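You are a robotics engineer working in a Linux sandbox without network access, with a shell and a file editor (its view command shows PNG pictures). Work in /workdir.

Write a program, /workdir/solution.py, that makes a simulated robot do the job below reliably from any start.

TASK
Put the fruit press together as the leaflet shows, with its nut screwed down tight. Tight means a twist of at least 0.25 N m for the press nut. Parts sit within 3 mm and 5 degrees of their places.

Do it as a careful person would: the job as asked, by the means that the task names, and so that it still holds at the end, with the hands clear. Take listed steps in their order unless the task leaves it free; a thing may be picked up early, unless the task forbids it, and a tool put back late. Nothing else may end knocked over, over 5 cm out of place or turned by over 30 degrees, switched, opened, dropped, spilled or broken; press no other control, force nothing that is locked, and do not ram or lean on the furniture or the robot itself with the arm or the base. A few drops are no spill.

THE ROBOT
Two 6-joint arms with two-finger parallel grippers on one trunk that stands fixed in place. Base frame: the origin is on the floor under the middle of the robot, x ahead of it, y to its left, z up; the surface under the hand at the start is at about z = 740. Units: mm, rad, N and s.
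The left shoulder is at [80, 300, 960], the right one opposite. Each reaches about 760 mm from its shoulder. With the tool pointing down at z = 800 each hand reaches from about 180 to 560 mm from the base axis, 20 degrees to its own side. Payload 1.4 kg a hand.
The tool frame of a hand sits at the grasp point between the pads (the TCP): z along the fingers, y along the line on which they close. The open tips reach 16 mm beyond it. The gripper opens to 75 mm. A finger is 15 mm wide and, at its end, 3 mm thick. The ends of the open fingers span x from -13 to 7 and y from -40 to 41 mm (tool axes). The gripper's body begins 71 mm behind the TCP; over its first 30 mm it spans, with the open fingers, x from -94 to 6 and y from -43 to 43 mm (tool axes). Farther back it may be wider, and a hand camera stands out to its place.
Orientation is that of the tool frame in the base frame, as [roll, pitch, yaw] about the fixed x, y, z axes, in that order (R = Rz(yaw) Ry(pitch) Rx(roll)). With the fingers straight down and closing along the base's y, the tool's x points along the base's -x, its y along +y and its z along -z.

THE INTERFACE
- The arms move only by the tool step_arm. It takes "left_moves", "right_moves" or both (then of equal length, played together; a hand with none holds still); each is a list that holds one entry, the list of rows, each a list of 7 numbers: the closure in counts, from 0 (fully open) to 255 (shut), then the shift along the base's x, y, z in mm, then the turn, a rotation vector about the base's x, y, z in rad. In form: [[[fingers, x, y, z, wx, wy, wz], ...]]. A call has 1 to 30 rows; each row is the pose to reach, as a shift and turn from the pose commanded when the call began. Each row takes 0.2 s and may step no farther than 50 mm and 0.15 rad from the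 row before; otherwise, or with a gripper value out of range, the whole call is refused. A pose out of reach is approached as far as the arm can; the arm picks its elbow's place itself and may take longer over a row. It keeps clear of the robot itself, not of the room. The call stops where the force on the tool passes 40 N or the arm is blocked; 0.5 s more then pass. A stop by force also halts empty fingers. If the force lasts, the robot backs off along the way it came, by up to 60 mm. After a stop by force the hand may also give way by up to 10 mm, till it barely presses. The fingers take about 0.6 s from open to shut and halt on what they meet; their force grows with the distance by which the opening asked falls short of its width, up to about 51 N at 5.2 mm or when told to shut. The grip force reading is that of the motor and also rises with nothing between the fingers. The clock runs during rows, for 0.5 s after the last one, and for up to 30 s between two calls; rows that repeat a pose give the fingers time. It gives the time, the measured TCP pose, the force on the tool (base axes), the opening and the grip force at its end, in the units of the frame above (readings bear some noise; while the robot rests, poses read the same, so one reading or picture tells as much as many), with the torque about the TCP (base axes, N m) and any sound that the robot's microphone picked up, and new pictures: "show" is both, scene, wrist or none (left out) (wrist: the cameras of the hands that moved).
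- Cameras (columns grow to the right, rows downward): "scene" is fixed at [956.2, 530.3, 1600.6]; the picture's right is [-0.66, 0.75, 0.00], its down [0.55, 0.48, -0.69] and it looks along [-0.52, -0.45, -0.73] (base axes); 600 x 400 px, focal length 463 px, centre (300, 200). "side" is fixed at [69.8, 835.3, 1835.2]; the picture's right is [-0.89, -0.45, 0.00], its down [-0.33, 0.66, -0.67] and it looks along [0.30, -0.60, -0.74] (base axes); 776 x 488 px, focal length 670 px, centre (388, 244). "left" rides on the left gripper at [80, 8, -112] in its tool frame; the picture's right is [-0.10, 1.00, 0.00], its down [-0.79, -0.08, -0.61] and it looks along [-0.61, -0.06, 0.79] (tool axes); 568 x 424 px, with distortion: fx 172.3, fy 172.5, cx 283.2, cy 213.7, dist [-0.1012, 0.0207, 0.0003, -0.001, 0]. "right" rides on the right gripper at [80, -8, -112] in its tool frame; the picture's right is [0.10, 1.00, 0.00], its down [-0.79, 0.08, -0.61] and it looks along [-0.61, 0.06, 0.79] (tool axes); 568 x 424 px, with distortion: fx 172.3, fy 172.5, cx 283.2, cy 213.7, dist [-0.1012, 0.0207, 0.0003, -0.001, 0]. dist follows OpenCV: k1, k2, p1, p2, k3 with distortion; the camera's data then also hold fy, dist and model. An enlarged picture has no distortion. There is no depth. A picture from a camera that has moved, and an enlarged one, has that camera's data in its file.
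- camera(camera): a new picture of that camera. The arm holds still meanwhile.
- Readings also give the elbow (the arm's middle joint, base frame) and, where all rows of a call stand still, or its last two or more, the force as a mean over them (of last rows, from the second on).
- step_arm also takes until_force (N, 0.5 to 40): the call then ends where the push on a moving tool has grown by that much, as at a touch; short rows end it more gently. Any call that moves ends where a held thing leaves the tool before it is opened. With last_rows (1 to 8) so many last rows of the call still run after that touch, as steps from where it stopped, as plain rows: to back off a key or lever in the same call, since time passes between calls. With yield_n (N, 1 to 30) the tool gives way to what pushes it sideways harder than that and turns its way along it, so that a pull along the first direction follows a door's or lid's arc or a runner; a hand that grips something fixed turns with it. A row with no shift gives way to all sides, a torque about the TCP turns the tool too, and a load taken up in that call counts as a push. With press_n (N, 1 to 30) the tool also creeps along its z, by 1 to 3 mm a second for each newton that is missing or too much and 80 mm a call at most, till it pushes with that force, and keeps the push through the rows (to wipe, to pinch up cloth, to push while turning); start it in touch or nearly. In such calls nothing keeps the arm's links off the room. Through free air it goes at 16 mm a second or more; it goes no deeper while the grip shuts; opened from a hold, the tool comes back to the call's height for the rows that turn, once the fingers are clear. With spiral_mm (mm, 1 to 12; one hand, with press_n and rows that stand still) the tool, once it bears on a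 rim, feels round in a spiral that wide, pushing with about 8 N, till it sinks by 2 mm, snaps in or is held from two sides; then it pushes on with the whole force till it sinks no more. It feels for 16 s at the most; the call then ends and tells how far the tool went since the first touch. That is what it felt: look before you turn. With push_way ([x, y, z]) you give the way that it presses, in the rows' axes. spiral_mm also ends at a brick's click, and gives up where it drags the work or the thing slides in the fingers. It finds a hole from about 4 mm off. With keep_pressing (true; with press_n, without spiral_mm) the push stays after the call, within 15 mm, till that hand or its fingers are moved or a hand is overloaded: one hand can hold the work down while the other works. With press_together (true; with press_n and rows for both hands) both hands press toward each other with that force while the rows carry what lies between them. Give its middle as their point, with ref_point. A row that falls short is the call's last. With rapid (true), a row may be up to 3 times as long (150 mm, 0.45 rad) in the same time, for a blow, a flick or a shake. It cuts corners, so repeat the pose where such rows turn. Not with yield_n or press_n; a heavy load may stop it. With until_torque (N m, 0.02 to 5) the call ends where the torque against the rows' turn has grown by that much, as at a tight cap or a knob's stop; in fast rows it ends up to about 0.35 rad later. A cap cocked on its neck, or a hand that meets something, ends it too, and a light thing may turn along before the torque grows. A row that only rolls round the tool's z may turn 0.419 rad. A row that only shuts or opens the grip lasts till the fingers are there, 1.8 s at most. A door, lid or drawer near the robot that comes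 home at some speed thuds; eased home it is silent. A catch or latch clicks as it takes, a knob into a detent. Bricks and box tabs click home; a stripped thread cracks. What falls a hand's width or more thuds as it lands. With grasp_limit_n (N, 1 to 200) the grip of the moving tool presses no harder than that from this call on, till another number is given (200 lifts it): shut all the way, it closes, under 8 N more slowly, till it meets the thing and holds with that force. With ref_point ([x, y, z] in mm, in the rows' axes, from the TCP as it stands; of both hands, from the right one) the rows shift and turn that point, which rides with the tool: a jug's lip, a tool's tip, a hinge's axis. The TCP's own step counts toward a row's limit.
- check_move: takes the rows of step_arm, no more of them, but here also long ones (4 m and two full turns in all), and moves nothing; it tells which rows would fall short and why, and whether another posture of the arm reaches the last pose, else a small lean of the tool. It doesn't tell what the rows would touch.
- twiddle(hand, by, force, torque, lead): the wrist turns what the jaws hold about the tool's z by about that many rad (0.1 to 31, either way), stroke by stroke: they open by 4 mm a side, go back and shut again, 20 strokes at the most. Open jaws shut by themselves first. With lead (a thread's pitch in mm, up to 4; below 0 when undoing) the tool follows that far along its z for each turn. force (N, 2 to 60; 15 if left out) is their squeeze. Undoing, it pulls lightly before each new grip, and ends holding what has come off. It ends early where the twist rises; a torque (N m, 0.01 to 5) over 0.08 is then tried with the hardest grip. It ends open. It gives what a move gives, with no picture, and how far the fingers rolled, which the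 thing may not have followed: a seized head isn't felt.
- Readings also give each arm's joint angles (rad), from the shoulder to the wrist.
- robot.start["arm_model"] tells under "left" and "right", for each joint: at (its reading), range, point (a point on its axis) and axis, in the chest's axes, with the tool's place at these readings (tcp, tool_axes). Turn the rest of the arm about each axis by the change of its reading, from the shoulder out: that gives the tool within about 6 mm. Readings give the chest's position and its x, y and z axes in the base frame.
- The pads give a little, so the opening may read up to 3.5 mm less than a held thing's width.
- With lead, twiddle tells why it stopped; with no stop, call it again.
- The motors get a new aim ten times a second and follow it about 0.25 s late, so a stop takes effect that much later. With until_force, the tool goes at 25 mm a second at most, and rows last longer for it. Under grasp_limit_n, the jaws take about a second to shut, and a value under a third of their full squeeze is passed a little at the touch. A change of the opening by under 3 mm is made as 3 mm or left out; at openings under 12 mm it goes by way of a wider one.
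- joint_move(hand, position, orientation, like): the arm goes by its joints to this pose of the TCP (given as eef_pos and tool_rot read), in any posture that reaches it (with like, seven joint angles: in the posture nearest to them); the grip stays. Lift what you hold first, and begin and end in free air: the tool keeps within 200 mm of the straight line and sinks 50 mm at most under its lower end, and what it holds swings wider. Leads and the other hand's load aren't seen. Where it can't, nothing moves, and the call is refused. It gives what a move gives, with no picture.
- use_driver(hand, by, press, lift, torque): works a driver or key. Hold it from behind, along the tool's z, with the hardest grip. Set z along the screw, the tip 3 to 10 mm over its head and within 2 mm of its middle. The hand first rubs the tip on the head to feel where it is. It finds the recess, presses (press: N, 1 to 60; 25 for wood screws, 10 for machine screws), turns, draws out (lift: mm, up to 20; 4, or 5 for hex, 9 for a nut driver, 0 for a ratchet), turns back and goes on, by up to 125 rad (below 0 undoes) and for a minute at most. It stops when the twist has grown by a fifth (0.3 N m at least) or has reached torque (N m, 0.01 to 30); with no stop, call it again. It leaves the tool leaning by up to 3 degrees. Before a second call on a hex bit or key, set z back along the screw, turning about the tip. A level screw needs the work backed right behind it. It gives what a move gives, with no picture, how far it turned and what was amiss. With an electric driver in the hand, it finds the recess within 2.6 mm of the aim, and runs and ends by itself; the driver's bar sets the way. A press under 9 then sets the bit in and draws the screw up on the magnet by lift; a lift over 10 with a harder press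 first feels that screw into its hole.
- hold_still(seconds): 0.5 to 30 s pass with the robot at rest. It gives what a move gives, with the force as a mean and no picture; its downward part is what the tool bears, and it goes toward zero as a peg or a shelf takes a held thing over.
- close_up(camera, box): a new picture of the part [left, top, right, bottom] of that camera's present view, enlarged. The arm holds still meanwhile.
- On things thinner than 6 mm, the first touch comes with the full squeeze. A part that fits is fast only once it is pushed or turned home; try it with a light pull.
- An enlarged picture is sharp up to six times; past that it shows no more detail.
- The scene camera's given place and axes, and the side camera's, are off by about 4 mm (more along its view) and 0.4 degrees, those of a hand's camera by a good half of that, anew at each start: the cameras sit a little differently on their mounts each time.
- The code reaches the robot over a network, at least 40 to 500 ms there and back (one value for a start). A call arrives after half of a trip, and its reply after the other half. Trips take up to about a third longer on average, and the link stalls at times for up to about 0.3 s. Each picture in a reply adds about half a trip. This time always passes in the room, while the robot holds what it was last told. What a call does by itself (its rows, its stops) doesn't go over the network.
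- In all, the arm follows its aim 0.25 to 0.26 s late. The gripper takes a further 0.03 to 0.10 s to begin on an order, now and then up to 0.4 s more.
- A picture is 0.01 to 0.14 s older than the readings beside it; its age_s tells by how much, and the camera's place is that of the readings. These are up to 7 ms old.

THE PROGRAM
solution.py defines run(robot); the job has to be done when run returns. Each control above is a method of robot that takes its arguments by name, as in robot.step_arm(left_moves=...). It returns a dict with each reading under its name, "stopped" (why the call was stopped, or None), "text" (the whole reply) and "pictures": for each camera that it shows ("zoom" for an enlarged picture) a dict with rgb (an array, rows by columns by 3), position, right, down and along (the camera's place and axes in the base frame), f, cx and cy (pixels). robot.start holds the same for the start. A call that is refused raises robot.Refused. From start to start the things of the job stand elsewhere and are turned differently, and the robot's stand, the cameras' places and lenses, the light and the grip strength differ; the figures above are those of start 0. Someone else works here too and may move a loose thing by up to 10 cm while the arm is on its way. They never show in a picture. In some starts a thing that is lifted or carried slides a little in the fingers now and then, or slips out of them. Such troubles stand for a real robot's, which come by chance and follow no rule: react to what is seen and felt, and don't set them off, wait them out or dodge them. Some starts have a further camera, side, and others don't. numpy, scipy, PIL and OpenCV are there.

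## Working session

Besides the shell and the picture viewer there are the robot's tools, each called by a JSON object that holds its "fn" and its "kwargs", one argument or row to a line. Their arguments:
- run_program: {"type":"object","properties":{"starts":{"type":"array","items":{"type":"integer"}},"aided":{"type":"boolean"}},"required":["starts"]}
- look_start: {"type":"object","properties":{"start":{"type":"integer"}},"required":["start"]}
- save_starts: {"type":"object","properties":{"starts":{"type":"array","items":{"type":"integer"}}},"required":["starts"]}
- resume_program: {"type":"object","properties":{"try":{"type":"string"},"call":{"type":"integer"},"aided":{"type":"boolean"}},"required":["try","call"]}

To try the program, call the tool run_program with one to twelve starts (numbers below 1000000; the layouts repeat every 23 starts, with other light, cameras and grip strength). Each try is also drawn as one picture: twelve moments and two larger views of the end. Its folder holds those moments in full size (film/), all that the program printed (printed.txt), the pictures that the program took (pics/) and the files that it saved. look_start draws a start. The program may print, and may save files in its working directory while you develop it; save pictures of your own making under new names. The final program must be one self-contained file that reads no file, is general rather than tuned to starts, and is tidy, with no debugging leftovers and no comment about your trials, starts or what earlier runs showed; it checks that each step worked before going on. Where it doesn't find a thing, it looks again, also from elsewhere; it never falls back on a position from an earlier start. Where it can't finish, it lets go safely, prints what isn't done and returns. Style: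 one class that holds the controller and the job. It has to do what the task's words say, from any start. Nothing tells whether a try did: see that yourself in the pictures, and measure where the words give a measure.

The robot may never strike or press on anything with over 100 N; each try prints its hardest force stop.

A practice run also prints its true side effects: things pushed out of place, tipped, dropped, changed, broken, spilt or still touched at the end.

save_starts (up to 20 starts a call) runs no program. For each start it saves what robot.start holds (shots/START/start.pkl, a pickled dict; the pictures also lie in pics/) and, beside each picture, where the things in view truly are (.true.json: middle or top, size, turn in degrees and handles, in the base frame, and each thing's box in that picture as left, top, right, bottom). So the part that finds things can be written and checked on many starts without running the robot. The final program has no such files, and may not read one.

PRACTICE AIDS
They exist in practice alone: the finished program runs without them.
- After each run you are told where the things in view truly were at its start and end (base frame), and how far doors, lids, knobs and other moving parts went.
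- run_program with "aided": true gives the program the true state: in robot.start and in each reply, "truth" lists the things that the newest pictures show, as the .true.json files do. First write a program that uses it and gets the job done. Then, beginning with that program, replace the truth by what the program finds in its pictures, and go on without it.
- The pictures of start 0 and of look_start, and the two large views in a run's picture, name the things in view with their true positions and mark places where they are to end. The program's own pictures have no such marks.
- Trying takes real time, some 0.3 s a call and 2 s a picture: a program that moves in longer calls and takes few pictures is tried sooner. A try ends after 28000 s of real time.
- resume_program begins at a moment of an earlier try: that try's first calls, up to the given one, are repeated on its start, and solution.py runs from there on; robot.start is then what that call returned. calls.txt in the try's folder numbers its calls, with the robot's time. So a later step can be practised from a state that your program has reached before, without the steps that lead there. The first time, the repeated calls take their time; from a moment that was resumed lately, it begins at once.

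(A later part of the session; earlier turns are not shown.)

```bash
cd /workdir; grep -n -B8 -A50 "TROUBLE" runs/023_start2/log.txt | grep -v "fit BASE" | cut -c1-7,20-200 | head -70
```

```text
180- 22 travel right [458.9 -284.5 809.5 y90.0 t165.1]
181- 23  . call 99 r 21 miss [-1.39 -0.42 -1.02] F [-3.4 -1.2  0.3] open 33.3
182- 23 examine_hold right True
183- 23  fit PLATE (v32) sup 0.71 n 195 [0.3 -1.5 -0.3 | -0.0 -0.5 -0.1] [490.8 -290.6 763.6 y179.9 t0.1] TRUE-EST [-4.3   0.59  1.37] yaw 90.0 tilt 1
184- 23  fit PLATE (v32) sup 0.71 n 195 [0.4 -1.6 -0.4 | -0.0 -0.5 -0.1] [490.8 -290.6 763.6 y179.9 t0.1] TRUE-EST [-4.31  0.63  1.43] yaw 90.0 tilt 1
185- 23  fit PLATE (v32) sup 0.71 n 195 [0.4 -1.6 -0.4 | -0.0 -0.5 -0.1] [490.8 -290.7 763.6 y179.9 t0.1] TRUE-EST [-4.31  0.64  1.45] yaw 90.0 tilt 1
186- 23 ROBOT step_arm stopped in row 2 (right hand): the held thing left the tool; the commanded pose is now the measured one ['stopped in row 2 (right hand): the held thing left the tool
187- 23 . call 101 r 2 miss [4.18 1.39 5.22] F [0.5 0.2 0.8] open 0.0
188: 23 TROUBLE the half plate slipped out of the fingers
189- 23free_hand
190- 23 ROBOT joint_move stopped (right hand): the held thing left the tool; the commanded pose is now the measured one ['stopped (right hand): the held thing left the tool; the commanded 
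191- 23 . call 104 r 4 miss [-4.36 -0.32 -8.08] F [ 0.1 -0.6 -0.8] open 10.0
192- 23hunt half plate[496.5 -287.1 740.0 y-179.9 t0.8] [0.0 0.0 45.0 y180.0 t0.0]
193- 23 travel right [433.2 -316.4 1004.2 y-132.4 t159.9]
194- 24  . call 105 r 19 miss [-3.87 -1.25 -6.75] F [-0.1  0.4 -0.3] open 74.7
196- 24 travel right [441.6 -249.9 1004.2 y136.0 t159.9]
197- 24  . call 107 r 14 miss [ -4.57  -0.03 -11.18] F [-2.8 -0.8 -1. ] open 74.7
199- 24 make_out half plate[496.5 -287.1 740.0 y-179.9 t0.8] (v33 v34 v35) <(2411, 3)> ([496.5 -287.1 740.0 y-179.9 t0.8] [574.7 0.6 785.0 y-180.0 t0.0])
200- 24  fit PLATE (v33 v34 v35) sup 0.81 n 762 [-0.7 -2.8 1.6 | 0.2 -0.5 -0.7] [495.8 -290.0 741.6 y179.4 t1.3] TRUE-EST [-4.85  0.78 -0.99] yaw 89.0 tilt 0
201- 24  fit PLATE (v33 v34 v35) sup 0.00 n 0 [0.0 0.0 0.0 | 0.0 0.0 0.0] [574.7 0.6 785.0 y-180.0 t0.0] TRUE-EST [54.79 -1.58  0.  ] yaw -90.0 tilt 0
202- 24  fit PLATE (v33 v34 v35) sup 0.81 n 760 [1.3 -0.5 1.6 | 0.2 -1.1 -0.5] [495.7 -290.0 741.6 y179.4 t1.1] TRUE-EST [-4.83  0.79 -1.06] yaw 89.0 tilt 0
203- 24  fit PLATE (v33 v34 v35) sup 0.23 n 185 [2.5 -2.8 -0.1 | 0.1 0.2 -1.9] [522.8 -227.2 739.9 y-1.9 t0.3] TRUE-EST [-91.41 -60.76   0.25] yaw 89.0 tilt 0
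204- 24  fit PLATE (v33 v34 v35) sup 0.25 n 353 [-2.5 2.5 -0.2 | 0.4 -1.1 -5.3] [522.9 -311.9 739.8 y-5.3 t1.2] TRUE-EST [-90.87  25.77  -0.35] yaw 89.0 tilt 0
205- 24  fit PLATE (v33 v34 v35) sup 0.47 n 766 [-0.8 2.0 1.8 | 0.8 -1.1 -15.7] [495.7 -289.6 741.8 y-170.0 t1.4] TRUE-EST [-5.25  6.02 -1.13] yaw 89.0 tilt 0
206- 24  fit PLATE (v33 v34 v35) sup 0.40 n 422 [-0.0 -3.9 4.5 | -10.7 -0.0 -3.3] [476.0 -268.4 802.2 y-71.3 t112.3] TRUE-EST [ -2.96   0.88 -14.64] yaw 89.0 tilt 0
207- 24  fit PLATE (v33 v34 v35) sup 0.36 n 427 [5.7 5.1 2.3 | -0.6 0.7 2.2] [477.3 -311.5 798.4 y68.7 t112.4] TRUE-EST [ -5.09   1.34 -10.23] yaw 89.0 tilt 0
208- 24  fit PLATE (v33 v34 v35) sup 0.80 n 762 [-0.8 -5.4 -7.1 | -1.7 5.0 -5.2] [495.9 -289.9 742.0 y179.5 t1.6] TRUE-EST [-4.81  0.81 -1.12] yaw 89.0 tilt 0
209- 24  fit PLATE (v33 v34 v35) sup 0.37 n 609 [8.2 3.3 0.6 | 3.3 -4.8 9.0] [492.7 -289.8 739.1 y-179.0 t98.0] TRUE-EST [-6.79  0.9  -4.42] yaw 89.0 tilt 0
210- 24  fit PLATE (v33 v34 v35) sup 0.40 n 376 [1.1 -0.3 0.3 | 4.3 6.4 -0.6] [471.8 -270.7 792.7 y-155.6 t116.2] TRUE-EST [-6.99  1.53 -1.66] yaw 89.0 tilt 0
211- 24  fit PLATE (v33 v34 v35) sup 0.34 n 393 [6.1 -3.1 5.4 | 4.4 3.2 -12.7] [479.3 -258.6 795.4 y-88.4 t108.9] TRUE-EST [  0.62  -7.07 -14.15] yaw 89.0 tilt 0
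212- 24  fit PLATE (v33 v34 v35) sup 0.80 n 762 [4.3 -3.9 -6.6 | -9.8 -8.8 -5.8] [495.8 -289.9 741.9 y179.5 t1.5] TRUE-EST [-4.8   0.81 -1.17] yaw 89.0 tilt 0
213- 24  fit PLATE (v33 v34 v35) sup 0.31 n 615 [1.9 -1.2 -2.9 | 3.0 6.7 6.8] [481.0 -307.7 791.3 y93.7 t96.6] TRUE-EST [ 1.42  6.54 -3.71] yaw 89.0 tilt 0
214- 24  -> True
215- 24choose (half plate[495.8 -290.0 741.6 y179.4 t1.3]) ([0.0 0.0 45.0 y180.0 t0.0])
216- 24 -> {half plate right merit 4.05 w24/38 lean 30 pad [38.  0. 35.] [495.8 -290.0 741.6 y179.4 t1.3] -> [0.0 0.0 45.0 y180.0 t0.0]}
217- 24take {half plate right merit 4.05 w24/38 lean 30 pad [38.  0. 35.] [495.8 -290.0 741.6 y179.4 t1.3] -> [0.0 0.0 45.0 y180.0 t0.0]}
218- 24 travel right [450.7 -289.9 822.8 y179.3 t148.7]
219- 25  . call 110 r 15 miss [ 0.28  0.37 -1.93] F [ 0.8 -0.6  0.6] open 37.7
220- 25 fit PLATE (v36) sup 0.70 n 236 [1.7 1.1 -0.9 | -0.5 0.6 -0.1] [497.5 -288.8 740.7 y179.4 t0.7] TRUE-EST [-6.73 -0.56 -0.38] yaw 89.0 tilt 0
221- 25 . call 112 r 1 miss [-4.09 -0.82 -8.1 ] F [-3.4  0.  -0.2] open 37.7
222- 26 . call 113 r 1 miss [-1.7  -0.15 -3.28] F [ 0.5  0.7 -2.1] open 37.7
223- 26 . call 114 r 3 miss [-0.2  -0.82 -2.91] F [-0.2  0.1  1.5] open 37.7
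224- 26 . call 116 r 4 miss [-0.8   0.68 -0.65] F [-2.  -0.9 -1.3] open 23.3
225- 26put {half plate right merit 4.05 w24/38 lean 30 pad [38.  0. 35.] [495.8 -290.0 741.6 y179.4 t1.3] -> [0.0 0.0 45.0 y180.0 t0.0]}
226- 26 travel right [518.1 0.6 866.4 y-180.0 t150.1]
227- 27  . call 117 r 22 miss [-2.52 -1.11  1.09] F [-3.6 -1.3 -1.4] open 23.3
228- 27 examine_hold right True
231- 27  fit PLATE (v37 v38) sup 0.74 n 391 [-0.4 0.2 -0.4 | 0.4 -0.0 -0.1] [560.1 -2.0 825.1 y179.7 t0.2] TRUE-EST [-4.59 -1.15 -0.15] yaw 90.0 tilt 1
232- 27  fit PLATE (v37 v38) sup 0.74 n 391 [-0.4 0.2 -0.4 | 0.4 -0.1 -0.1] [560.1 -2.0 825.1 y179.7 t0.2] TRUE-EST [-4.59 -1.15 -0.15] yaw 90.0 tilt 1
233- 27  fit PLATE (v37 v38) sup 0.74 n 391 [-0.4 0.2 -0.4 | 0.4 -0.1 -0.1] [560.1 -2.0 825.1 y179.7 t0.2] TRUE-EST [-4.59 -1.15 -0.15] yaw 90.0 tilt 1
234- 27 . call 120 r 2 miss [-4.85 -3.51 -1.52] F [ 0.6  1.2 -0.6] open 23.3
235- 27 . call 121 r 1 miss [-3.57 -1.9  -1.42] F [-2.3 -1.1 -1.2] open 23.3
236- 27 . call 122 r 1 miss [-1.16 -0.69 -0.8 ] F [-3.  -2.1 -0.8] open 23.3
237- 27 . call 123 r 1 miss [-0.28  0.84  1.5 ] F [ 2.2  1.7 -0.7] open 23.3
238- 27 . call 124 r 1 miss [-0.1   0.84  1.42] F [ 0.7  0.3 -0.5] open 23.3
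```

```bash
cd /workdir && wc -l src/*.py && ls runs | tail -20
```

```text
  215 src/a_geo.py
  162 src/b_solid.py
  258 src/c_parts.py
  263 src/d_vision.py
  422 src/e_job.py
  500 src/f_job.py
 1820 total
013_start12
014_start12
015_start12
016_start12
017_start12
018_start12
019_start13
019_start2
019_start3
019_start5
019_start6
019_start8
020_start0
021_start0
021_start11
021_start5
022_start11
023_start11
023_start2
023_start6
```

```bash
cd /workdir && cat src/a_geo.py src/b_solid.py
```

```text
"""Assembles the fruit press as its leaflet shows and screws its nut down tight.

Every part is found by fitting its model to the edges in the pictures. The bolted base is the landmark against which
the arms and cameras are calibrated. Lengths are in mm, angles in rad, poses are 4 x 4 matrices in the base frame.
"""
from contextlib import suppress
from dataclasses import make_dataclass
from functools import cache
from itertools import product
from types import SimpleNamespace

import cv2
import numpy as np
from scipy.optimize import linear_sum_assignment
from scipy.spatial.transform import Rotation

BENCH_Z = 740.0
UP = np.array([0.0, 0.0, 1.0])


# ---------------------------------------------------------------------------------------------------- geometry

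def unit(v):
    v = np.asarray(v, float)
    return v / np.maximum(np.linalg.norm(v, axis=-1, keepdims=True), 1e-12)


def rot(v):
    angle = np.linalg.norm(v)
    x, y, z = np.divide(v, max(angle, 1e-12))
    K = np.array([[0, -z, y], [z, 0, -x], [-y, x, 0]])
    return np.eye(3) + np.sin(angle) * K + (1 - np.cos(angle)) * K @ K


def rotvec(R):
    return Rotation.from_matrix(R).as_rotvec()


def about(axis, angle):
    """Turns about the x, y or z axis (0, 1, 2); the angle may be an array."""
    R = np.zeros(np.shape(angle) + (3, 3))
    i, j = (axis + 1) % 3, (axis + 2) % 3
    R[..., axis, axis] = 1
    R[..., i, i] = R[..., j, j] = np.cos(angle)
    R[..., j, i] = np.sin(angle)
    R[..., i, j] = -R[..., j, i]
    return R


def pose(p=(0, 0, 0), R=np.eye(3)):
    T = np.zeros(np.broadcast_shapes(np.shape(p)[:-1], np.shape(R)[:-2]) + (4, 4))
    T[..., :3, :3], T[..., :3, 3], T[..., 3, 3] = R, p, 1
    return T


def standing(x=0.0, y=0.0, z=0.0, yaw=0.0):
    return pose([x, y, z], about(2, yaw))


def turned(count):
    """That many even turns about the vertical."""
    return pose(R=about(2, 2 * np.pi * np.arange(count) / count))


def inv(T):
    return pose(-T[:3, :3].T @ T[:3, 3], T[:3, :3].T)


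def apply(T, points):
    return np.asarray(points, float) @ T[:3, :3].T + T[:3, 3]


def shifted(T, shift):
    return pose(shift) @ T


def twist(T, x):
    """T shifted by x[:3] and turned by x[3:] about its own origin, in base axes."""
    return pose(T[:3, 3] + x[:3], rot(x[3:]) @ T[:3, :3])


def offset(T, origin):
    """The twist that takes origin to T."""
    return np.r_[T[:3, 3] - origin[:3, 3], rotvec(T[:3, :3] @ origin[:3, :3].T)]


def between(start, end, mm, rad):
    """Poses on the straight way from start (left out) to end, in steps of at most that size."""
    way = offset(end, start)
    count = int(max(np.linalg.norm(way[:3]) / mm, np.linalg.norm(way[3:]) / rad)) + 1
    return [twist(start, way * (k + 1) / count) for k in range(count)]


def yaw_of(T):
    return np.arctan2(T[1, 0], T[0, 0])


def tilt_of(T):
    return np.arccos(np.clip(T[2, 2], -1, 1))


def doubt(shift, rise, tilt, turn):
    """Covariance of a pose from its spreads in the plane, in height, in tilt and about the vertical."""
    return np.diag(np.square([shift, shift, rise, tilt, tilt, turn]))


# -------------------------------------------------------------------------------------------------------- arms

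SIDE = {'left': 1.0, 'right': -1.0}
SHOULDER = {hand: np.array([60, 300 * side, 960]) for hand, side in SIDE.items()}
UPPER_ARM, FOREARM, WRIST = 264.0, 252.23, 74.0
TCP_FROM_WRIST = np.array([44.0, 0.0, 166.3])
DOWNWARD = np.diag([-1.0, 1.0, -1.0])
JOINT_LOW = np.array([-2.5, -1.536, 0.5, -1.536, -1.536, -2.059])
JOINT_HIGH = np.array([2.5, 2.059, 3.054, 1.536, 1.536, 2.059])
GRAVITY = np.array([0, 0, -9.81])
STIFFNESS = np.array([80.0, 80.0, 80.0, 10.0, 10.0, 10.0])  # N m / rad
LAG = np.radians([0.43, 0.85, 0.28, 0.25, 0.37, 0.38])  # how far each joint trails its aim, by friction and play
LAG_ONSET = np.radians([0.07, 0.05, 0.25, 0.25, 0.13, 0.15])  # the travel over which half of that builds up
LEVERS = np.array([500.0, 500.0, 400.0, 250.0, 250.0, 250.0])  # mm of way that a rad of each joint counts for


# What parts the true tool from the read one: the joints' offsets, their sag under weight, their play, the links'
# lengths, the shoulder's place, the camera's seat, and a rest that holds only near the place where it was seen.
OFFSETS, SAG, PLAY, STRETCH, MOUNT, SEAT, REST = map(slice, (0, 6, 10, 13, 15, 18, 24), (6, 10, 13, 15, 18, 24, 30))
IDEAL = np.zeros(30)
ARM_TYPICAL = np.r_[np.zeros(6), np.radians([0.04, 0.03, 0.25, 0.9]), np.radians([0.2, 0.05, 0.04]), np.zeros(17)]
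ARM_SPREAD = np.r_[np.radians([0.7, 0.8, 0.8, 2.5, 2.5, 3.5]), np.radians([0.04, 0.06, 0.1, 0.3]),
                   np.radians([0.05, 0.04, 0.03]), [1.5, 1.5], [6.0, 4.0, 3.0], [2.0, 2.0, 4.0], np.radians([0.25] * 3),
                   np.radians([0.05, 0.05, 0.07, 0.1, 0.1, 0.1])]

# All that is learnt from the landmark: its own pose, the scene camera's error and each arm's errors.
PRESS, SCENE, ARM = slice(0, 3), slice(3, 9), {'left': slice(9, 39), 'right': slice(39, 69)}


def chain(hand, q, errors=IDEAL):
    """Tool pose, a point on each joint's axis, and the axes; q may hold many postures."""
    q = np.moveaxis(q, -1, 0)
    turn = about(2, q[0])
    out, across = turn[..., 0], turn[..., 1]
    upper, fore = [UPPER_ARM, FOREARM] + errors[STRETCH]

    def link(length, rise):
        return length * (np.cos(rise)[..., None] * out + np.sin(rise)[..., None] * UP)

    lean = np.pi - q[1] - q[2] - q[3]
    shoulder = SHOULDER[hand] + errors[MOUNT] + 20 * out
    elbow = shoulder + link(upper, np.pi / 2 - q[1])
    hinge = elbow + link(fore, 1.811 - q[1] - q[2])
    wrist = hinge + link(WRIST, lean - np.pi / 2)
    leaned = turn @ about(1, -lean)
    R = leaned @ about(0, q[4]) @ about(2, q[5]) @ DOWNWARD
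    points = np.stack([shoulder - 20 * out, shoulder, elbow, hinge, wrist, wrist], -2)
    axes = np.stack([turn[..., 2], across, across, across, leaned[..., 0], -R[..., 2]], -2)
    return pose(wrist + R @ TCP_FROM_WRIST, R), points, axes


def forward(hand, q, errors=IDEAL):
    return chain(hand, q, errors)[0]


def inverse(hand, T, errors=IDEAL):
    """Joint angles for tool poses; a pose out of reach gives a stretched arm."""
    R = T[..., :3, :3]
    upper, fore = [UPPER_ARM, FOREARM] + errors[STRETCH]
    wrist = T[..., :3, 3] - R @ TCP_FROM_WRIST - SHOULDER[hand] - errors[MOUNT]
    turn = np.arctan2(wrist[..., 1], wrist[..., 0])
    M = about(2, -turn) @ R @ DOWNWARD
    lean = np.arctan2(-M[..., 0, 2], M[..., 2, 2])
    x = np.hypot(wrist[..., 0], wrist[..., 1]) - 20 - WRIST * np.sin(lean)
    z = wrist[..., 2] + WRIST * np.cos(lean)
    bend = np.arccos(np.clip((x * x + z * z - upper ** 2 - fore ** 2) / (2 * upper * fore), -1, 1))
    rise = np.arctan2(z, x) + np.arctan2(fore * np.sin(bend), upper + fore * np.cos(bend))
    q1, q2 = np.pi / 2 - rise, 1.811 - np.pi / 2 + bend
    return np.stack([turn, q1, q2, np.pi - q1 - q2 - lean, np.arcsin(np.clip(-M[..., 1, 2], -1, 1)),
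                     np.arctan2(M[..., 1, 0], M[..., 1, 1])], -1)


def within_range(q):
    """The posture within the joints' ranges; an arm stretched too far is drawn back along its line."""
    return (q + max(JOINT_LOW[2] - q[2], 0) * np.array([0, -0.5, 1, -0.5, 0, 0])).clip(JOINT_LOW, JOINT_HIGH)


def bearing_of(hand, point):
    return np.arctan2(*(point - SHOULDER[hand])[1::-1])


def room(q):
    """How far a posture stays within the joints' ranges."""
    return np.minimum(q - JOINT_LOW, JOINT_HIGH - q).min(-1)


def joint_torques(hand, q, point, force):
    """Torques (N m) that a force at a point on the tool puts on the joints."""
    _, points, axes = chain(hand, q)
    return (np.cross(point - points, force) * axes).sum(1) / 1000


def weight_torques(hand, q, load):
    """Torques of the arm's own weight and of a load (kg) in its fingers."""
    T, points, axes = chain(hand, q)
    centres = [points[1:3].mean(0), points[2:4].mean(0), points[3:5].mean(0), points[4],
               apply(T, [-44, 0, -100]), T[:3, 3]]
    masses = np.array([1.47, 0.98, 0.47, 0.4, 0.75, load])
    carried = np.array([1, 2, 3, 4, 5, 5])[:, None] >= np.arange(6)
    moments = (np.cross(np.array(centres)[:, None] - points, GRAVITY) * axes).sum(-1) / 1000
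    return masses @ (moments * carried)


def true_joints(hand, q, aim, load, errors):
    """The true joint angles at those readings."""
    angles = q + errors[OFFSETS] + errors[REST]
    angles[1:5] += errors[SAG] * weight_torques(hand, q, load)[1:5]
    angles[[0, 4, 5]] -= errors[PLAY] * np.tanh((aim - q)[[0, 4, 5]] / 0.003)
    return angles


# ------------------------------------------------------------------------------------------------------ shapes

# How each material's upper face looks against the bench: log brightness, log red/green, log green/blue.
BENCH, RED, OAK, BEECH, PINE, STEEL, IRON, RUBBER = range(8)
LOOKS = np.array([[0, 0, 0], [-0.45, 1.3, 0.1], [0.1, 0.42, 0.33], [0.35, 0.38, 0.5], [0.4, 0.2, 0.5],
                  [0.6, 0, 0.05], [-0.6, 0, 0], [-0.6, 0, 0]])
CHANNELS = np.array([[0.3, 0.6, 0.1], [1, -1, 0], [0, 1, -1]])
TRUST = np.array([1.0, 4.0, 3.0])


def new_shape(corners=(), planes=(), looks=(), marks=(), mark_looks=(), rods=()):
    """Convex solids (corners, planes, looks), marks on their edges (place, tangent, the two faces' normals) and
    places on round sides (rods), whose outline depends on the eye."""
    return SimpleNamespace(corners=list(corners), planes=list(planes), looks=list(looks), rods=list(rods),
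                           marks=np.reshape(marks, (-1, 4, 3)), mark_looks=np.array(mark_looks, int), packed=None)


def join(shapes):
    return new_shape(**{key: [item for shape in shapes for item in getattr(shape, key)]
                        for key in ('corners', 'planes', 'looks', 'marks', 'mark_looks', 'rods')})


def moved(shape, T):
    R, p = T[:3, :3], T[:3, 3]
    marks = shape.marks @ R.T
    marks[:, 0] += p
    planes = [np.column_stack([f[:, :3] @ R.T, f[:, 3] + f[:, :3] @ R.T @ p]) for f in shape.planes]
    return new_shape([apply(T, c) for c in shape.corners], planes, shape.looks, marks, shape.mark_looks,
                     [(T @ rod[0],) + rod[1:] for rod in shape.rods])


def mirrored(shape):
    return moved(shape, np.diag([1.0, -1.0, 1.0, 1.0]))


def around(shape, count):
    return join([moved(shape, T) for T in turned(count)])


def plain(shape):
    return new_shape(shape.corners, shape.planes, shape.looks)


def only_marks(shape, keep=slice(None)):
    return new_shape(marks=shape.marks[keep], mark_looks=shape.mark_looks[keep])


def level(xy, z):
    return np.column_stack([xy, np.full(len(xy), float(z))])


def rect(x0, x1, y0, y1, inset=0.0):
    return [(x0 + inset, y0 + inset), (x1 - inset, y0 + inset), (x1 - inset, y1 - inset), (x0 + inset, y1 - inset)]


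def loft(rings, look, step=3.0):
    """A convex solid through stacked counter-clockwise polygons."""
    rings = np.array(rings, float)
    n = rings.shape[1]
    after = np.roll(rings, -1, 1)
    sides = unit(np.cross(after[:-1] - rings[1:], after[1:] - rings[:-1]))
    low, high = (unit(np.cross(r - r.mean(0), np.roll(r, -1, 0) - r.mean(0)).sum(0)) for r in (rings[0], rings[-1]))
    bands = np.concatenate([np.tile(-low, (1, n, 1)), sides, np.tile(high, (1, n, 1))])
    normals = np.vstack([-low, high, sides.reshape(-1, 3)])
    normals = normals[np.sort(np.unique(normals.round(3) + 0.0, axis=0, return_index=True)[1])]
    edges = [(rings[k, i], after[k, i], bands[k, i], bands[k + 1, i]) for k in range(len(rings)) for i in range(n)]
    edges += [(rings[k, i], rings[k + 1, i], sides[k, i - 1], sides[k, i]) for k in range(len(sides)) for i in range(n)]
    marks = []
    for a, b, n1, n2 in edges:
        count = int(np.linalg.norm(b - a) / step + 0.4) if n1 @ n2 < 0.97 else 0
        marks += [[a + (b - a) * (j + 0.7) / (count + 0.4), unit(b - a), n1, n2] for j in range(count)]
    corners = rings.reshape(-1, 3)
    planes = np.column_stack([normals, (corners @ normals.T).max(0)])
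    return new_shape([corners], [planes], [look], marks, [look] * len(marks))


def box(x0, x1, y0, y1, z0, z1, look, top=None, foot=None, step=3.0):
    """A box; top and foot are (inset, height) of the bevels there."""
    rings = [(foot[0], z0), (0, z0 + foot[1])] if foot else [(0, z0)]
    rings += [(0, z1 - top[1]), (top[0], z1)] if top else [(0, z1)]
    return loft([level(rect(x0, x1, y0, y1, inset), z) for inset, z in rings], look, step)


def lathe(profile, look, span=(0, 2 * np.pi), step=3.0):
    """A convex (radius, height) outline, counter-clockwise, turned about z."""
    profile = np.array(profile, float)
    run = np.roll(profile, -1, 0) - profile
    out = unit(np.column_stack([run[:, 1], -run[:, 0]]))
    arc = span[1] - span[0]

    def swung(rz, a):
        return np.stack(np.broadcast_arrays(rz[..., 0] * np.cos(a), rz[..., 0] * np.sin(a), rz[..., 1]), -1)

    if profile[:, 0].min() > 0:
        cuts = np.linspace(*span, int(arc * np.sqrt(profile[:, 0].max()) / 1.7) + 2)
        solids = [[swung(profile, b), swung(profile, a)] for a, b in zip(cuts, cuts[1:])]
    else:
        solids = [[swung(p, np.linspace(0, 2 * np.pi, 16, endpoint=False)) for p in profile if p[0] > 0]]
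    marks, rods = [], []
    for i, p in enumerate(profile):
        count = int(p[0] * arc / step)
        a = span[0] + arc * (np.arange(count) + 0.5) / max(count, 1)
        marks += list(np.stack([swung(p, a), swung(np.array([1.0, 0]), a + np.pi / 2),
                                swung(out[i - 1], a), swung(out[i], a)], 1))
        count = int(np.linalg.norm(run[i]) / step + 0.4) if out[i, 0] > 0.3 else 0
        rods += [(np.eye(4), p + run[i] * (j + 0.7) / (count + 0.4), out[i], look) for j in range(count)]
    return join([loft(rings, look, np.inf) for rings in solids]
                + [new_shape(marks=marks, mark_looks=[look] * len(marks), rods=rods)])


def gaps(shape, points):
    """About how far points lie outside a shape; below 0 inside."""
    return np.min([(faces[:, :3] @ points.T - faces[:, 3:]).max(0) for faces in shape.planes], 0)


def packed(shape):
    """The solids of a shape as arrays: faces, middles and bounding radii."""
    if shape.packed is None:
        most = max(len(f) for f in shape.planes)
        faces = np.array([np.vstack([f] + [f[:1]] * (most - len(f))) for f in shape.planes])
        middles = np.array([(c.min(0) + c.max(0)) / 2 for c in shape.corners])
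        radii = np.array([np.linalg.norm(c - m, axis=1).max() for c, m in zip(shape.corners, middles)])
        shape.packed = faces, middles, radii
    return shape.packed


def cast(shape, eye, rays):
    """Distance, face normal and look of what unit rays from the eye first hit."""
    faces, middles, radii = packed(shape)
    reach, normal, look = np.full(len(rays), np.inf), np.zeros((len(rays), 3)), np.zeros(len(rays), int)
    to = middles - eye
    i, k = np.nonzero((to ** 2).sum(1) - np.maximum(rays @ to.T, 0) ** 2 < radii ** 2)
    if len(i):
        slope = np.einsum('nfc,nc->nf', faces[k, :, :3], rays[i])
        slope[np.abs(slope) < 1e-9] = 1e-9
        t = (faces[:, :, 3] - faces[:, :, :3] @ eye)[k] / slope
        enter = np.where(slope < 0, t, -np.inf)
        face, enter = enter.argmax(1), enter.max(1)
        hits = np.nonzero((enter > 0) & (enter < np.where(slope > 0, t, np.inf).min(1)))[0]
        hits = hits[np.argsort(-enter[hits])]
        reach[i[hits]], normal[i[hits]] = enter[hits], faces[k[hits], face[hits], :3]
        look[i[hits]] = np.array(shape.looks)[k[hits]]
    return reach, normal, look


def marks_from(shape, eye):
    """The edge marks of a shape, with those on the outlines of its round sides as seen from the eye."""
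    marks, looks = [shape.marks], list(shape.mark_looks)
    for T, (r, z), (nr, nz), look in shape.rods:
        e = (eye - T[:3, 3]) @ T[:3, :3]
        swing = np.arccos(np.clip((r * nr + (z - e[2]) * nz) / (nr * np.hypot(e[0], e[1]) + 1e-9), -1, 1))
        for way in (1, -1):
            a, b = np.arctan2(e[1], e[0]) + way * swing, way * 0.3
            mark = np.array([[r * np.cos(a), r * np.sin(a), z], [-nz * np.cos(a), -nz * np.sin(a), nr],
                             [nr * np.cos(a - b), nr * np.sin(a - b), nz], [nr * np.cos(a + b), nr * np.sin(a + b), nz]])
            mark = mark @ T[:3, :3].T
            mark[0] += T[:3, 3]
            marks.append(mark[None])
            looks.append(look)
    return np.concatenate(marks), np.array(looks, int)
```

```bash
cd /workdir && cat src/c_parts.py
```

```text
# ------------------------------------------------------------------------------------------------------- parts
# A part's origin lies under its middle, on what it stands on. The base's x points away from its spout.

FLOOR, WALL_TOP, SPINDLE_TOP = 45.0, 65.6, 165.4
PLATE_TOP = FLOOR + 22
BLOCK_TOP = PLATE_TOP + 66
STAVE_TOP = FLOOR + 100
NUT_SEAT = BLOCK_TOP + 16
BAR_HEIGHT, CRANK_RADIUS = 29.6, 48.0  # on the nut
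RACK_SLOTS = 42.0 * np.arange(-2, 3)
PAD, TIP = np.array([-2.0, 0, 9]), np.array([0.0, 0, 15])  # in the tool frame
FINGERTIP = np.array([(-6, 0, 16), (6.5, 0, 16)])
GAP_TO_TAKE, GAP_TO_LEAVE = 14.0, 8.0  # how much wider than a part the fingers open


def drum(radius, z0, z1, look=BENCH):
    return plain(lathe([(0, z0), (radius, z0), (radius, z1), (0, z1)], look))


def base_shape():
    wall = lathe([(95.2, FLOOR), (98.5, 41.2), (100.5, 41.2), (102.33, 65), (98.1, 65)], RED, (-2.977, 2.977), 4)
    outer = (wall.marks[:, 0, 2] > 60) | (np.hypot(*wall.marks[:, 0, :2].T) > 100)
    pocket = join([box(57.87, 61.91, -11, 11, FLOOR, WALL_TOP, RED), box(72.42, 77.56, -11, 11, FLOOR, WALL_TOP, RED)])
    divider = loft([level([(65.6, -3.5), (74.05, -6.1), (74.05, 6.1), (65.6, 3.5)], z) for z in (FLOOR, 65.8)], RED)
    foot = box(95, 126.1, -13.6, 13.6, 0, 6.4, RED)
    half = join([box(-135.3, -98, 15.73, 19.44, FLOOR, 65, RED), box(-112.95, -109.05, 11, 15.73, FLOOR, 64, RED),
                 box(-121.8, -117.85, 11, 15.73, FLOOR, 64, RED), box(-2, 2, 8.9, 58, FLOOR, 53, RED)])
    return join([plain(wall), only_marks(wall, outer), drum(100, 41.2, FLOOR, RED), half, mirrored(half),
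                 box(-135.3, -95, -19.3, 19.3, 41.2, FLOOR, RED),
                 around(join([moved(pocket, standing(yaw=np.pi / 10)), divider]), 10),
                 around(join([plain(foot), only_marks(foot, foot.marks[:, 0, 0] > 110)]), 3), drum(8.16, FLOOR, 99.6, RED),
                 lathe([(0, 99.6), (8.16, 99.6), (8.16, 163), (4.4, SPINDLE_TOP), (0, SPINDLE_TOP)], STEEL)])


def plate_shape():
    angles = np.arccos(3 / 56) * np.linspace(-1, 1, 31)
    arc = list(56.1 * np.column_stack([np.cos(angles), np.sin(angles)]))

    def slab(outline, step=np.inf):
        return loft([level(outline, 0), level(outline, 22)], OAK, step)

    side = join([slab([(3, 10), (55, 10)] + arc[18::2]), box(5, 28, 39.1, 46.1, 22, 29.7, OAK, top=(2, 2))])
    return join([only_marks(slab(arc + [(3.1, 9.9), (9.8, 9.9), (9.8, -9.9), (3.1, -9.9)], 3.0)), side, mirrored(side),
                 slab([(9.8, -10), (55, -10), (56, 0), (55, 10), (9.8, 10)]), box(16, 49.8, -12.1, 12.1, 22, 42, OAK)])


def rack_shape():
    ends = zip([-101.8, *(RACK_SLOTS + 5.9)], [*(RACK_SLOTS - 5.9), 101.8])
    return join([box(-101.8, 101.8, -30, 30, 0, 7, PINE, step=4)] + [box(a, b, -30, 30, 7, 27.4, PINE) for a, b in ends])


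def holder_shape():
    return join([box(-20.7, 20.7, -25, 25, 0, 7, PINE), around(box(2.9, 20.7, -25, 25, 7, 17.5, PINE), 2)])


def hoop_shape():
    lip = lathe([(62.7, 20), (77.2, 20), (77.2, 22), (62.7, 22)], STEEL, step=5)
    shown = (lip.marks[:, 0, 2] > 21) | (np.hypot(*lip.marks[:, 0, :2].T) < 64)
    return join([plain(lip), only_marks(lip, shown), plain(lathe([(75.2, 0), (77.2, 0), (77.2, 20), (75.2, 20)], STEEL))])


def collar_shape():
    return join([lathe([(8.73, 0), (18.05, 0), (18.05, 16), (8.73, 16)], IRON),
                 lathe([(17, 0), (28.05, 0), (28.05, 8.9), (17, 8.9)], IRON)])


def nut_shape():
    bar = lathe([(0, 17), (6.1, 17), (6.1, 58.2), (3.8, 60.5), (0, 60.5)], STEEL)
    return join([lathe([(0, 0), (17, 0), (17, 36.5), (12.8, 40.7), (0, 40.7)], RED, step=2),
                 around(moved(bar, pose([0, 0, BAR_HEIGHT], about(1, np.pi / 2))), 2)])


def tool_turn(yaw, lean):
    """The tool pointing down, leaned forward about its closing line, then turned about the vertical."""
    return about(2, yaw) @ about(1, -np.asarray(lean)) @ DOWNWARD


def grips(closing, width, places, heights, cost=0.0, rest=np.eye(4), skew=0.0, axial=False):
    """Grips on a part that rests so: at that yaw of the closing line, with the pads over each of the places and the
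    fingertips at each of the heights. With a skew the fingers come askew, and turn the part as they close; if axial,
    they come along their length instead of straight down. Each grip is the tool's pose in the part's frame and its
    opening as it comes, the same as it holds, how little it is liked, and whether it is axial."""
    leans = np.radians(range(50, 76, 5) if skew else range(-50, 71, 5))
    for yaw, lean, xy, height in product((closing - np.pi / 2, closing + np.pi / 2), leans, places, heights):
        come, hold = (inv(rest) @ pose(np.r_[xy - (R @ PAD)[:2], height - (FINGERTIP @ R.T)[:, 2].min()], R)
                      for R in tool_turn(np.array([yaw + skew, yaw]), lean))
        off_centre = np.linalg.norm(xy - np.mean(places, 0))
        yield (come, min(width + (40 if skew else GAP_TO_TAKE), 75), hold, width,
               cost + 0.8 * (lean - 0.2) ** 2 + 0.01 * off_centre + 0.04 * (height - heights[0]), axial)


def kind(name, shape, turns, solid=None, mass=0.0, ways=(), approach=(), **traits):
    """A kind of part. turns: how often in a full turn it looks alike. solid: what stands in the hand's way. ways: the
    grips on it. approach: the stops (aside along its x, height) on the way into its place, the last one just over its
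    guides. Further traits: fits, how often in a turn it fits its place; lying, the poses that it may fall over into;
    give, how far it may shift and swing in a sound grip; slides, whether its place leaves it play; drop, the height
    from which it is let go."""
    solid = solid or plain(shape)
    skin = np.vstack([shape.marks[:, 0]] + solid.corners)
    low, high = skin.min(0), skin.max(0)
    core = np.random.default_rng(0).uniform(low, high, (3000, 3))
    part = SimpleNamespace(**{'fits': turns, 'lying': [], 'give': (1.5, 0.022), 'slides': False, 'drop': 0, **traits},
                           name=name, shape=shape, turns=turns, solid=solid, mass=mass,
                           skin=skin[np.unique((skin / 9).round(), axis=0, return_index=True)[1]],
                           core=core[gaps(shape, core) < 0][:60], middle=(low + high) / 2,
                           size=np.linalg.norm(high - low) / 2, approach=np.array([(x, 0, z) for x, z in approach]))
    part.rests = [pose(-part.middle * [1, 1, 0])] + part.lying
    part.likes = turned(turns)
    if part.lying:
        part.likes = np.vstack([part.likes, part.likes @ pose(2 * part.middle, about(0, np.pi))])
    columns = zip(*(grip for way in ways for grip in way))
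    names = 'comes', 'spans', 'holds', 'widths', 'costs', 'axial'
    part.grips = SimpleNamespace(**dict(zip(names, map(np.array, columns))))
    return part


def loaded(stand, part, places, turns=1):
    """A stand with parts at those places in it, as one thing to look for."""
    pieces = [(stand, np.eye(4))] + [(part, T) for T in places]
    return kind(part.name, join([moved(piece.shape, T) for piece, T in pieces]), turns, stand.solid, pieces=pieces)


def tipped(axis, length, thickness):
    """The pose on the bench of a box of that length that has fallen over about that axis."""
    R = about(axis, np.pi / 2)
    return pose(thickness / 2 * UP - R @ (length / 2 * UP), R)


def along_x(*xs):
    return [(x, 0) for x in xs]


def along_y(*ys):
    return [(0, y) for y in ys]


BASE = kind('base', base_shape(), 1, join([
    around(loft([level([(55, -15), (101, -27), (101, 27), (55, 15)], z) for z in (40, 66)], RED), 12), drum(60, 40, 54),
    drum(8.3, 54, SPINDLE_TOP), box(-136, -95, -20, 20, 40, 65.5, RED),
    around(join([box(80, 105, -14, 14, 0, 40, RED), box(95, 127, -14, 14, 0, 12, RED)]), 3)]))
RACK = kind('rack', rack_shape(), 2, box(-102, 102, -30, 30, 0, 28, PINE))
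HOLDER = kind('holder', holder_shape(), 2, box(-21, 21, -25, 25, 0, 18, PINE))
STRAINER = kind('strainer', box(-1.6, 1.6, -14.9, 14.9, 0, 36, STEEL, step=2), 2, None, 0.02,
                [grips(0, 3, along_y(-4, 0, 4), [23.5]), grips(0, 3, along_y(-12, 12), [23.5], 0.6, axial=True),
                 grips(np.pi / 2, 30, along_x(12, 9, 0), [0.6], 0.3, tipped(1, 36, 3.2))],
                [(0, 34), (0, 23)], lying=[tipped(1, 36, 3.2)], give=(1.0, 0.015))
PLATE = kind('half plate', plate_shape(), 1, None, 0.08,
             [grips(np.pi / 2, 24, along_x(22, 27, 33, 38, 42), [25, 29, 32]),
              grips(0, 34, [(33, y) for y in (-8, -4, 0, 4, 8)], [25, 29], 0.3),
              grips(np.pi / 2, 7, list(product((11, 17), (-42.6, 42.6))), [22], 0.6)],
             [(12, 40), (0, 25)], slides=True)
BLOCK = kind('block', box(-12, 12, -40.1, 40.1, 0, 66, BEECH), 2, None, 0.09,
             [grips(0, 24, along_y(-34, -30, -23, -12, 0, 12, 23, 30, 34), [42, 48, 53]),
              *(grips(0, 24, along_y(-33, 33), [48, 54], 1.0, skew=skew) for skew in (-np.pi / 4, np.pi / 4)),
              grips(0, 66, along_y(28, 15, 0), [3, 8], 0.6, tipped(1, 66, 24))],
             [(8, 34), (0.5, 12)], lying=[tipped(0, 66, 80.2), tipped(1, 66, 24)], slides=True)
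STAVE = kind('stave', box(-5.05, 5.05, -16.5, 16.5, 0, 100, OAK, top=(1.8, 2), foot=(1.8, 2)), 2, None, 0.025,
             [grips(0, 10, along_y(-6, -3, 0, 3, 6), [76, 80]), grips(np.pi / 2, 33, [(0, 0)], [78, 84], 0.3),
              grips(np.pi / 2, 33, along_x(40, 32, 16, 0), [1.5], 0.6, tipped(1, 100, 10.1)),
              grips(0, 10, along_y(16, 0), [16], 0.9, tipped(0, 100, 33))],
             [(0, 36), (0, 24)], lying=[tipped(1, 100, 10.1), tipped(0, 100, 33)], give=(0.7, 0.007))
HOOP = kind('hoop', hoop_shape(), 36, None, 0.2, [grips(0, 14.5, [(70, 0)], [10])], [(0, 34), (0, 23)],
            give=(1.5, 0.05), slides=True, drop=8)
COLLAR = kind('collar', collar_shape(), 24, join([drum(28, 0, 9), drum(18, 9, 16)]), 0.2,
              [grips(0, 36, [(0, 0)], [8.5])], [(0, 48), (0, 37)])
NUT = kind('nut', nut_shape(), 2, join([drum(17, 0, 41), box(-60.5, 60.5, -6, 6, 23.5, 35.7, STEEL)]), 0.29,
           [grips(np.pi / 2, 34, [(0, 0)], [14])], [(0, 19), (0, 9)], fits=24)

# Stands, with the places of what they hold at the start.
STANDS = [(RACK, STAVE, [standing(x, 0, 8) for x in RACK_SLOTS]), (HOLDER, STRAINER, [standing(z=8)])]
DECK = [(-130, -440), (163, -440), (170, -433), (170, 433), (163, 440), (-130, 440)]
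TRUNK = join([drum(60, 100, 900), loft([level(DECK, 48), level(DECK, 122)], BENCH, np.inf),
              *(moved(drum(63, 100, 330), pose(point * [1, 1, 0])) for point in SHOULDER.values())])
LEAFLET_ZONE = loft([level(rect(190, 500, -320, 230), 0), level(rect(350, 400, -320, 230), 250)], BENCH, np.inf)

# The leaflet's steps: each part and its place on the base.
STAVE_ANGLES = np.radians([18, -18, 54, -54, -90, 90, 126, -126, 162, -162])
STEPS = ([(STRAINER, standing(-115.4, 0, FLOOR))]
         + [(PLATE, standing(0, 0, FLOOR, yaw)) for yaw in (0, np.pi)]
         + [(BLOCK, standing(yaw=yaw) @ standing(25.5, 0, PLATE_TOP)) for yaw in (np.pi / 2, -np.pi / 2)]
         + [(STAVE, standing(yaw=yaw) @ standing(67.2, 0, FLOOR)) for yaw in STAVE_ANGLES]
         + [(HOOP, standing(z=STAVE_TOP - 19)), (COLLAR, standing(z=BLOCK_TOP)), (NUT, standing(z=SPINDLE_TOP - 5))])


# ----------------------------------------------------------------------------------------------------- gripper

# A finger's sections in the tool frame: z, back x, front x, inner y and outer y (from the pad's face).
FINGER = np.array([(16, -7.4, 5.8, 0.4, 2.2), (10, -9.6, 6.5, 0, 3.4), (-2, -20.5, 5.4, 0.2, 5.9),
                   (-20, -36.1, 7.8, 1.3, 8.8), (-42, -57.6, 6.6, 3.0, 19.5), (-60, -94, 7, 3, 25)])


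@cache
def gripper_shape(opening):
    rings = [level(rect(back, front, opening / 2 + inner, opening / 2 + outer), z) for z, back, front, inner, outer in FINGER]
    finger = join([loft([rings[i + 1], rings[i]], RUBBER, 2.0) for i in range(len(rings) - 1)])
    finger = join([plain(finger), only_marks(finger, (np.abs(finger.marks[:, 1, 2]) > 0.1) & (finger.marks[:, 0, 2] > -30))])
    return join([finger, mirrored(finger), plain(box(-94, 8, -64, 64, -88, -57, RUBBER))])


@cache
def gripper_balls(opening):
    """Balls (x, y, z, radius) that fill the gripper and its camera."""
    balls = []
    for z in (14.7, 11.5, 8, 4, 0, -4, -8.5, -13, -18, -24, -31, -39, -49):
        radius = np.interp(-z, [-16, 9, 25, 36, 46], [2.4, 7, 13, 18, 25]) / 2
        back = np.interp(-z, [-16, 4, 20, 34, 41, 49], [-6, -20, -35, -50, -60, -90])
        xs = np.linspace(7 - radius, back + 1.3 * radius, int((7 - back) / max(3.5, 1.3 * radius)) + 1)
        balls += [(x, side * (opening / 2 + radius), z, radius) for x in xs for side in (1, -1)]
    balls += [(x, y, -73, 14) for x in (-83, -63, -44, -24, -4) for y in (-33, -11, 11, 33)]
    balls += [(-44, 0, -100, 32), (-44, 0, -130, 32), (-44, 0, -170, 42), (-82, 0, -97, 17), (86, 0, -118, 20)]
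    return np.array(balls + [(x, 0, -121, 9) for x in range(-10, 70, 14)])


def placed_balls(tools, balls):
    return balls[:, :3] @ tools[:, :3, :3].transpose(0, 2, 1) + tools[:, None, :3, 3]


def clearance(centres, radii, obstacles, far=30.0, bench=1.0):
    """For each set of balls (sets x balls x 3), its least distance to the (solid, pose) pairs and to the bench, where
    the distance to the bench counts that many times."""
    x, y, z = np.moveaxis(centres, -1, 0).copy()
    least, reach = (bench * (z - BENCH_Z - radii)).min(1, initial=far), radii + far
    west, east, south, north, under = x - reach, x + reach, y - reach, y + reach, z - reach
    for solid, T in obstacles:
        corners = apply(T, np.vstack(solid.corners))
        low, high = corners.min(0), corners.max(0)
        near = (under < high[2]) & (east > low[0]) & (west < high[0]) & (north > low[1]) & (south < high[1])
        sets, balls = np.nonzero(near)
        if len(sets):
            np.minimum.at(least, sets, gaps(solid, apply(inv(T), centres[sets, balls])) - radii[balls])
    return least


def unhindered(part, T, obstacles):
    """Whether a part could be at that pose without running into the obstacles."""
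    points = apply(T, np.vstack([part.skin, part.core]))
    return clearance(points[None], np.zeros(len(points)), obstacles, bench=0.6)[0] > -4


def over(tools, height, axial=False):
    """Tool poses drawn back by that height: upward, though not along the closing line, or else along the fingers."""
    closing = tools[..., :3, 1]
    way = np.where(np.expand_dims(axial, -1), -tools[..., :3, 2], UP - closing * closing[..., 2:])
    return shifted(tools, height * unit(way))


def arm_shape(hand, q):
    """Rough solids for an arm's links, as they hide things from the scene camera."""
    T, points, axes = chain(hand, q)
    ends = [*points[1:5], apply(T, [-44, 0, -88])]
    links = []
    for a, b, across in zip(ends, ends[1:], [*axes[1:4], T[:3, 1]]):
        along = unit(b - a)
        link = plain(box(-42, 42, -42, 42, -30, np.linalg.norm(b - a) + 10, RUBBER, step=np.inf))
        links.append(moved(link, pose(a, np.column_stack([np.cross(across, along), across, along]))))
    return join(links)
```

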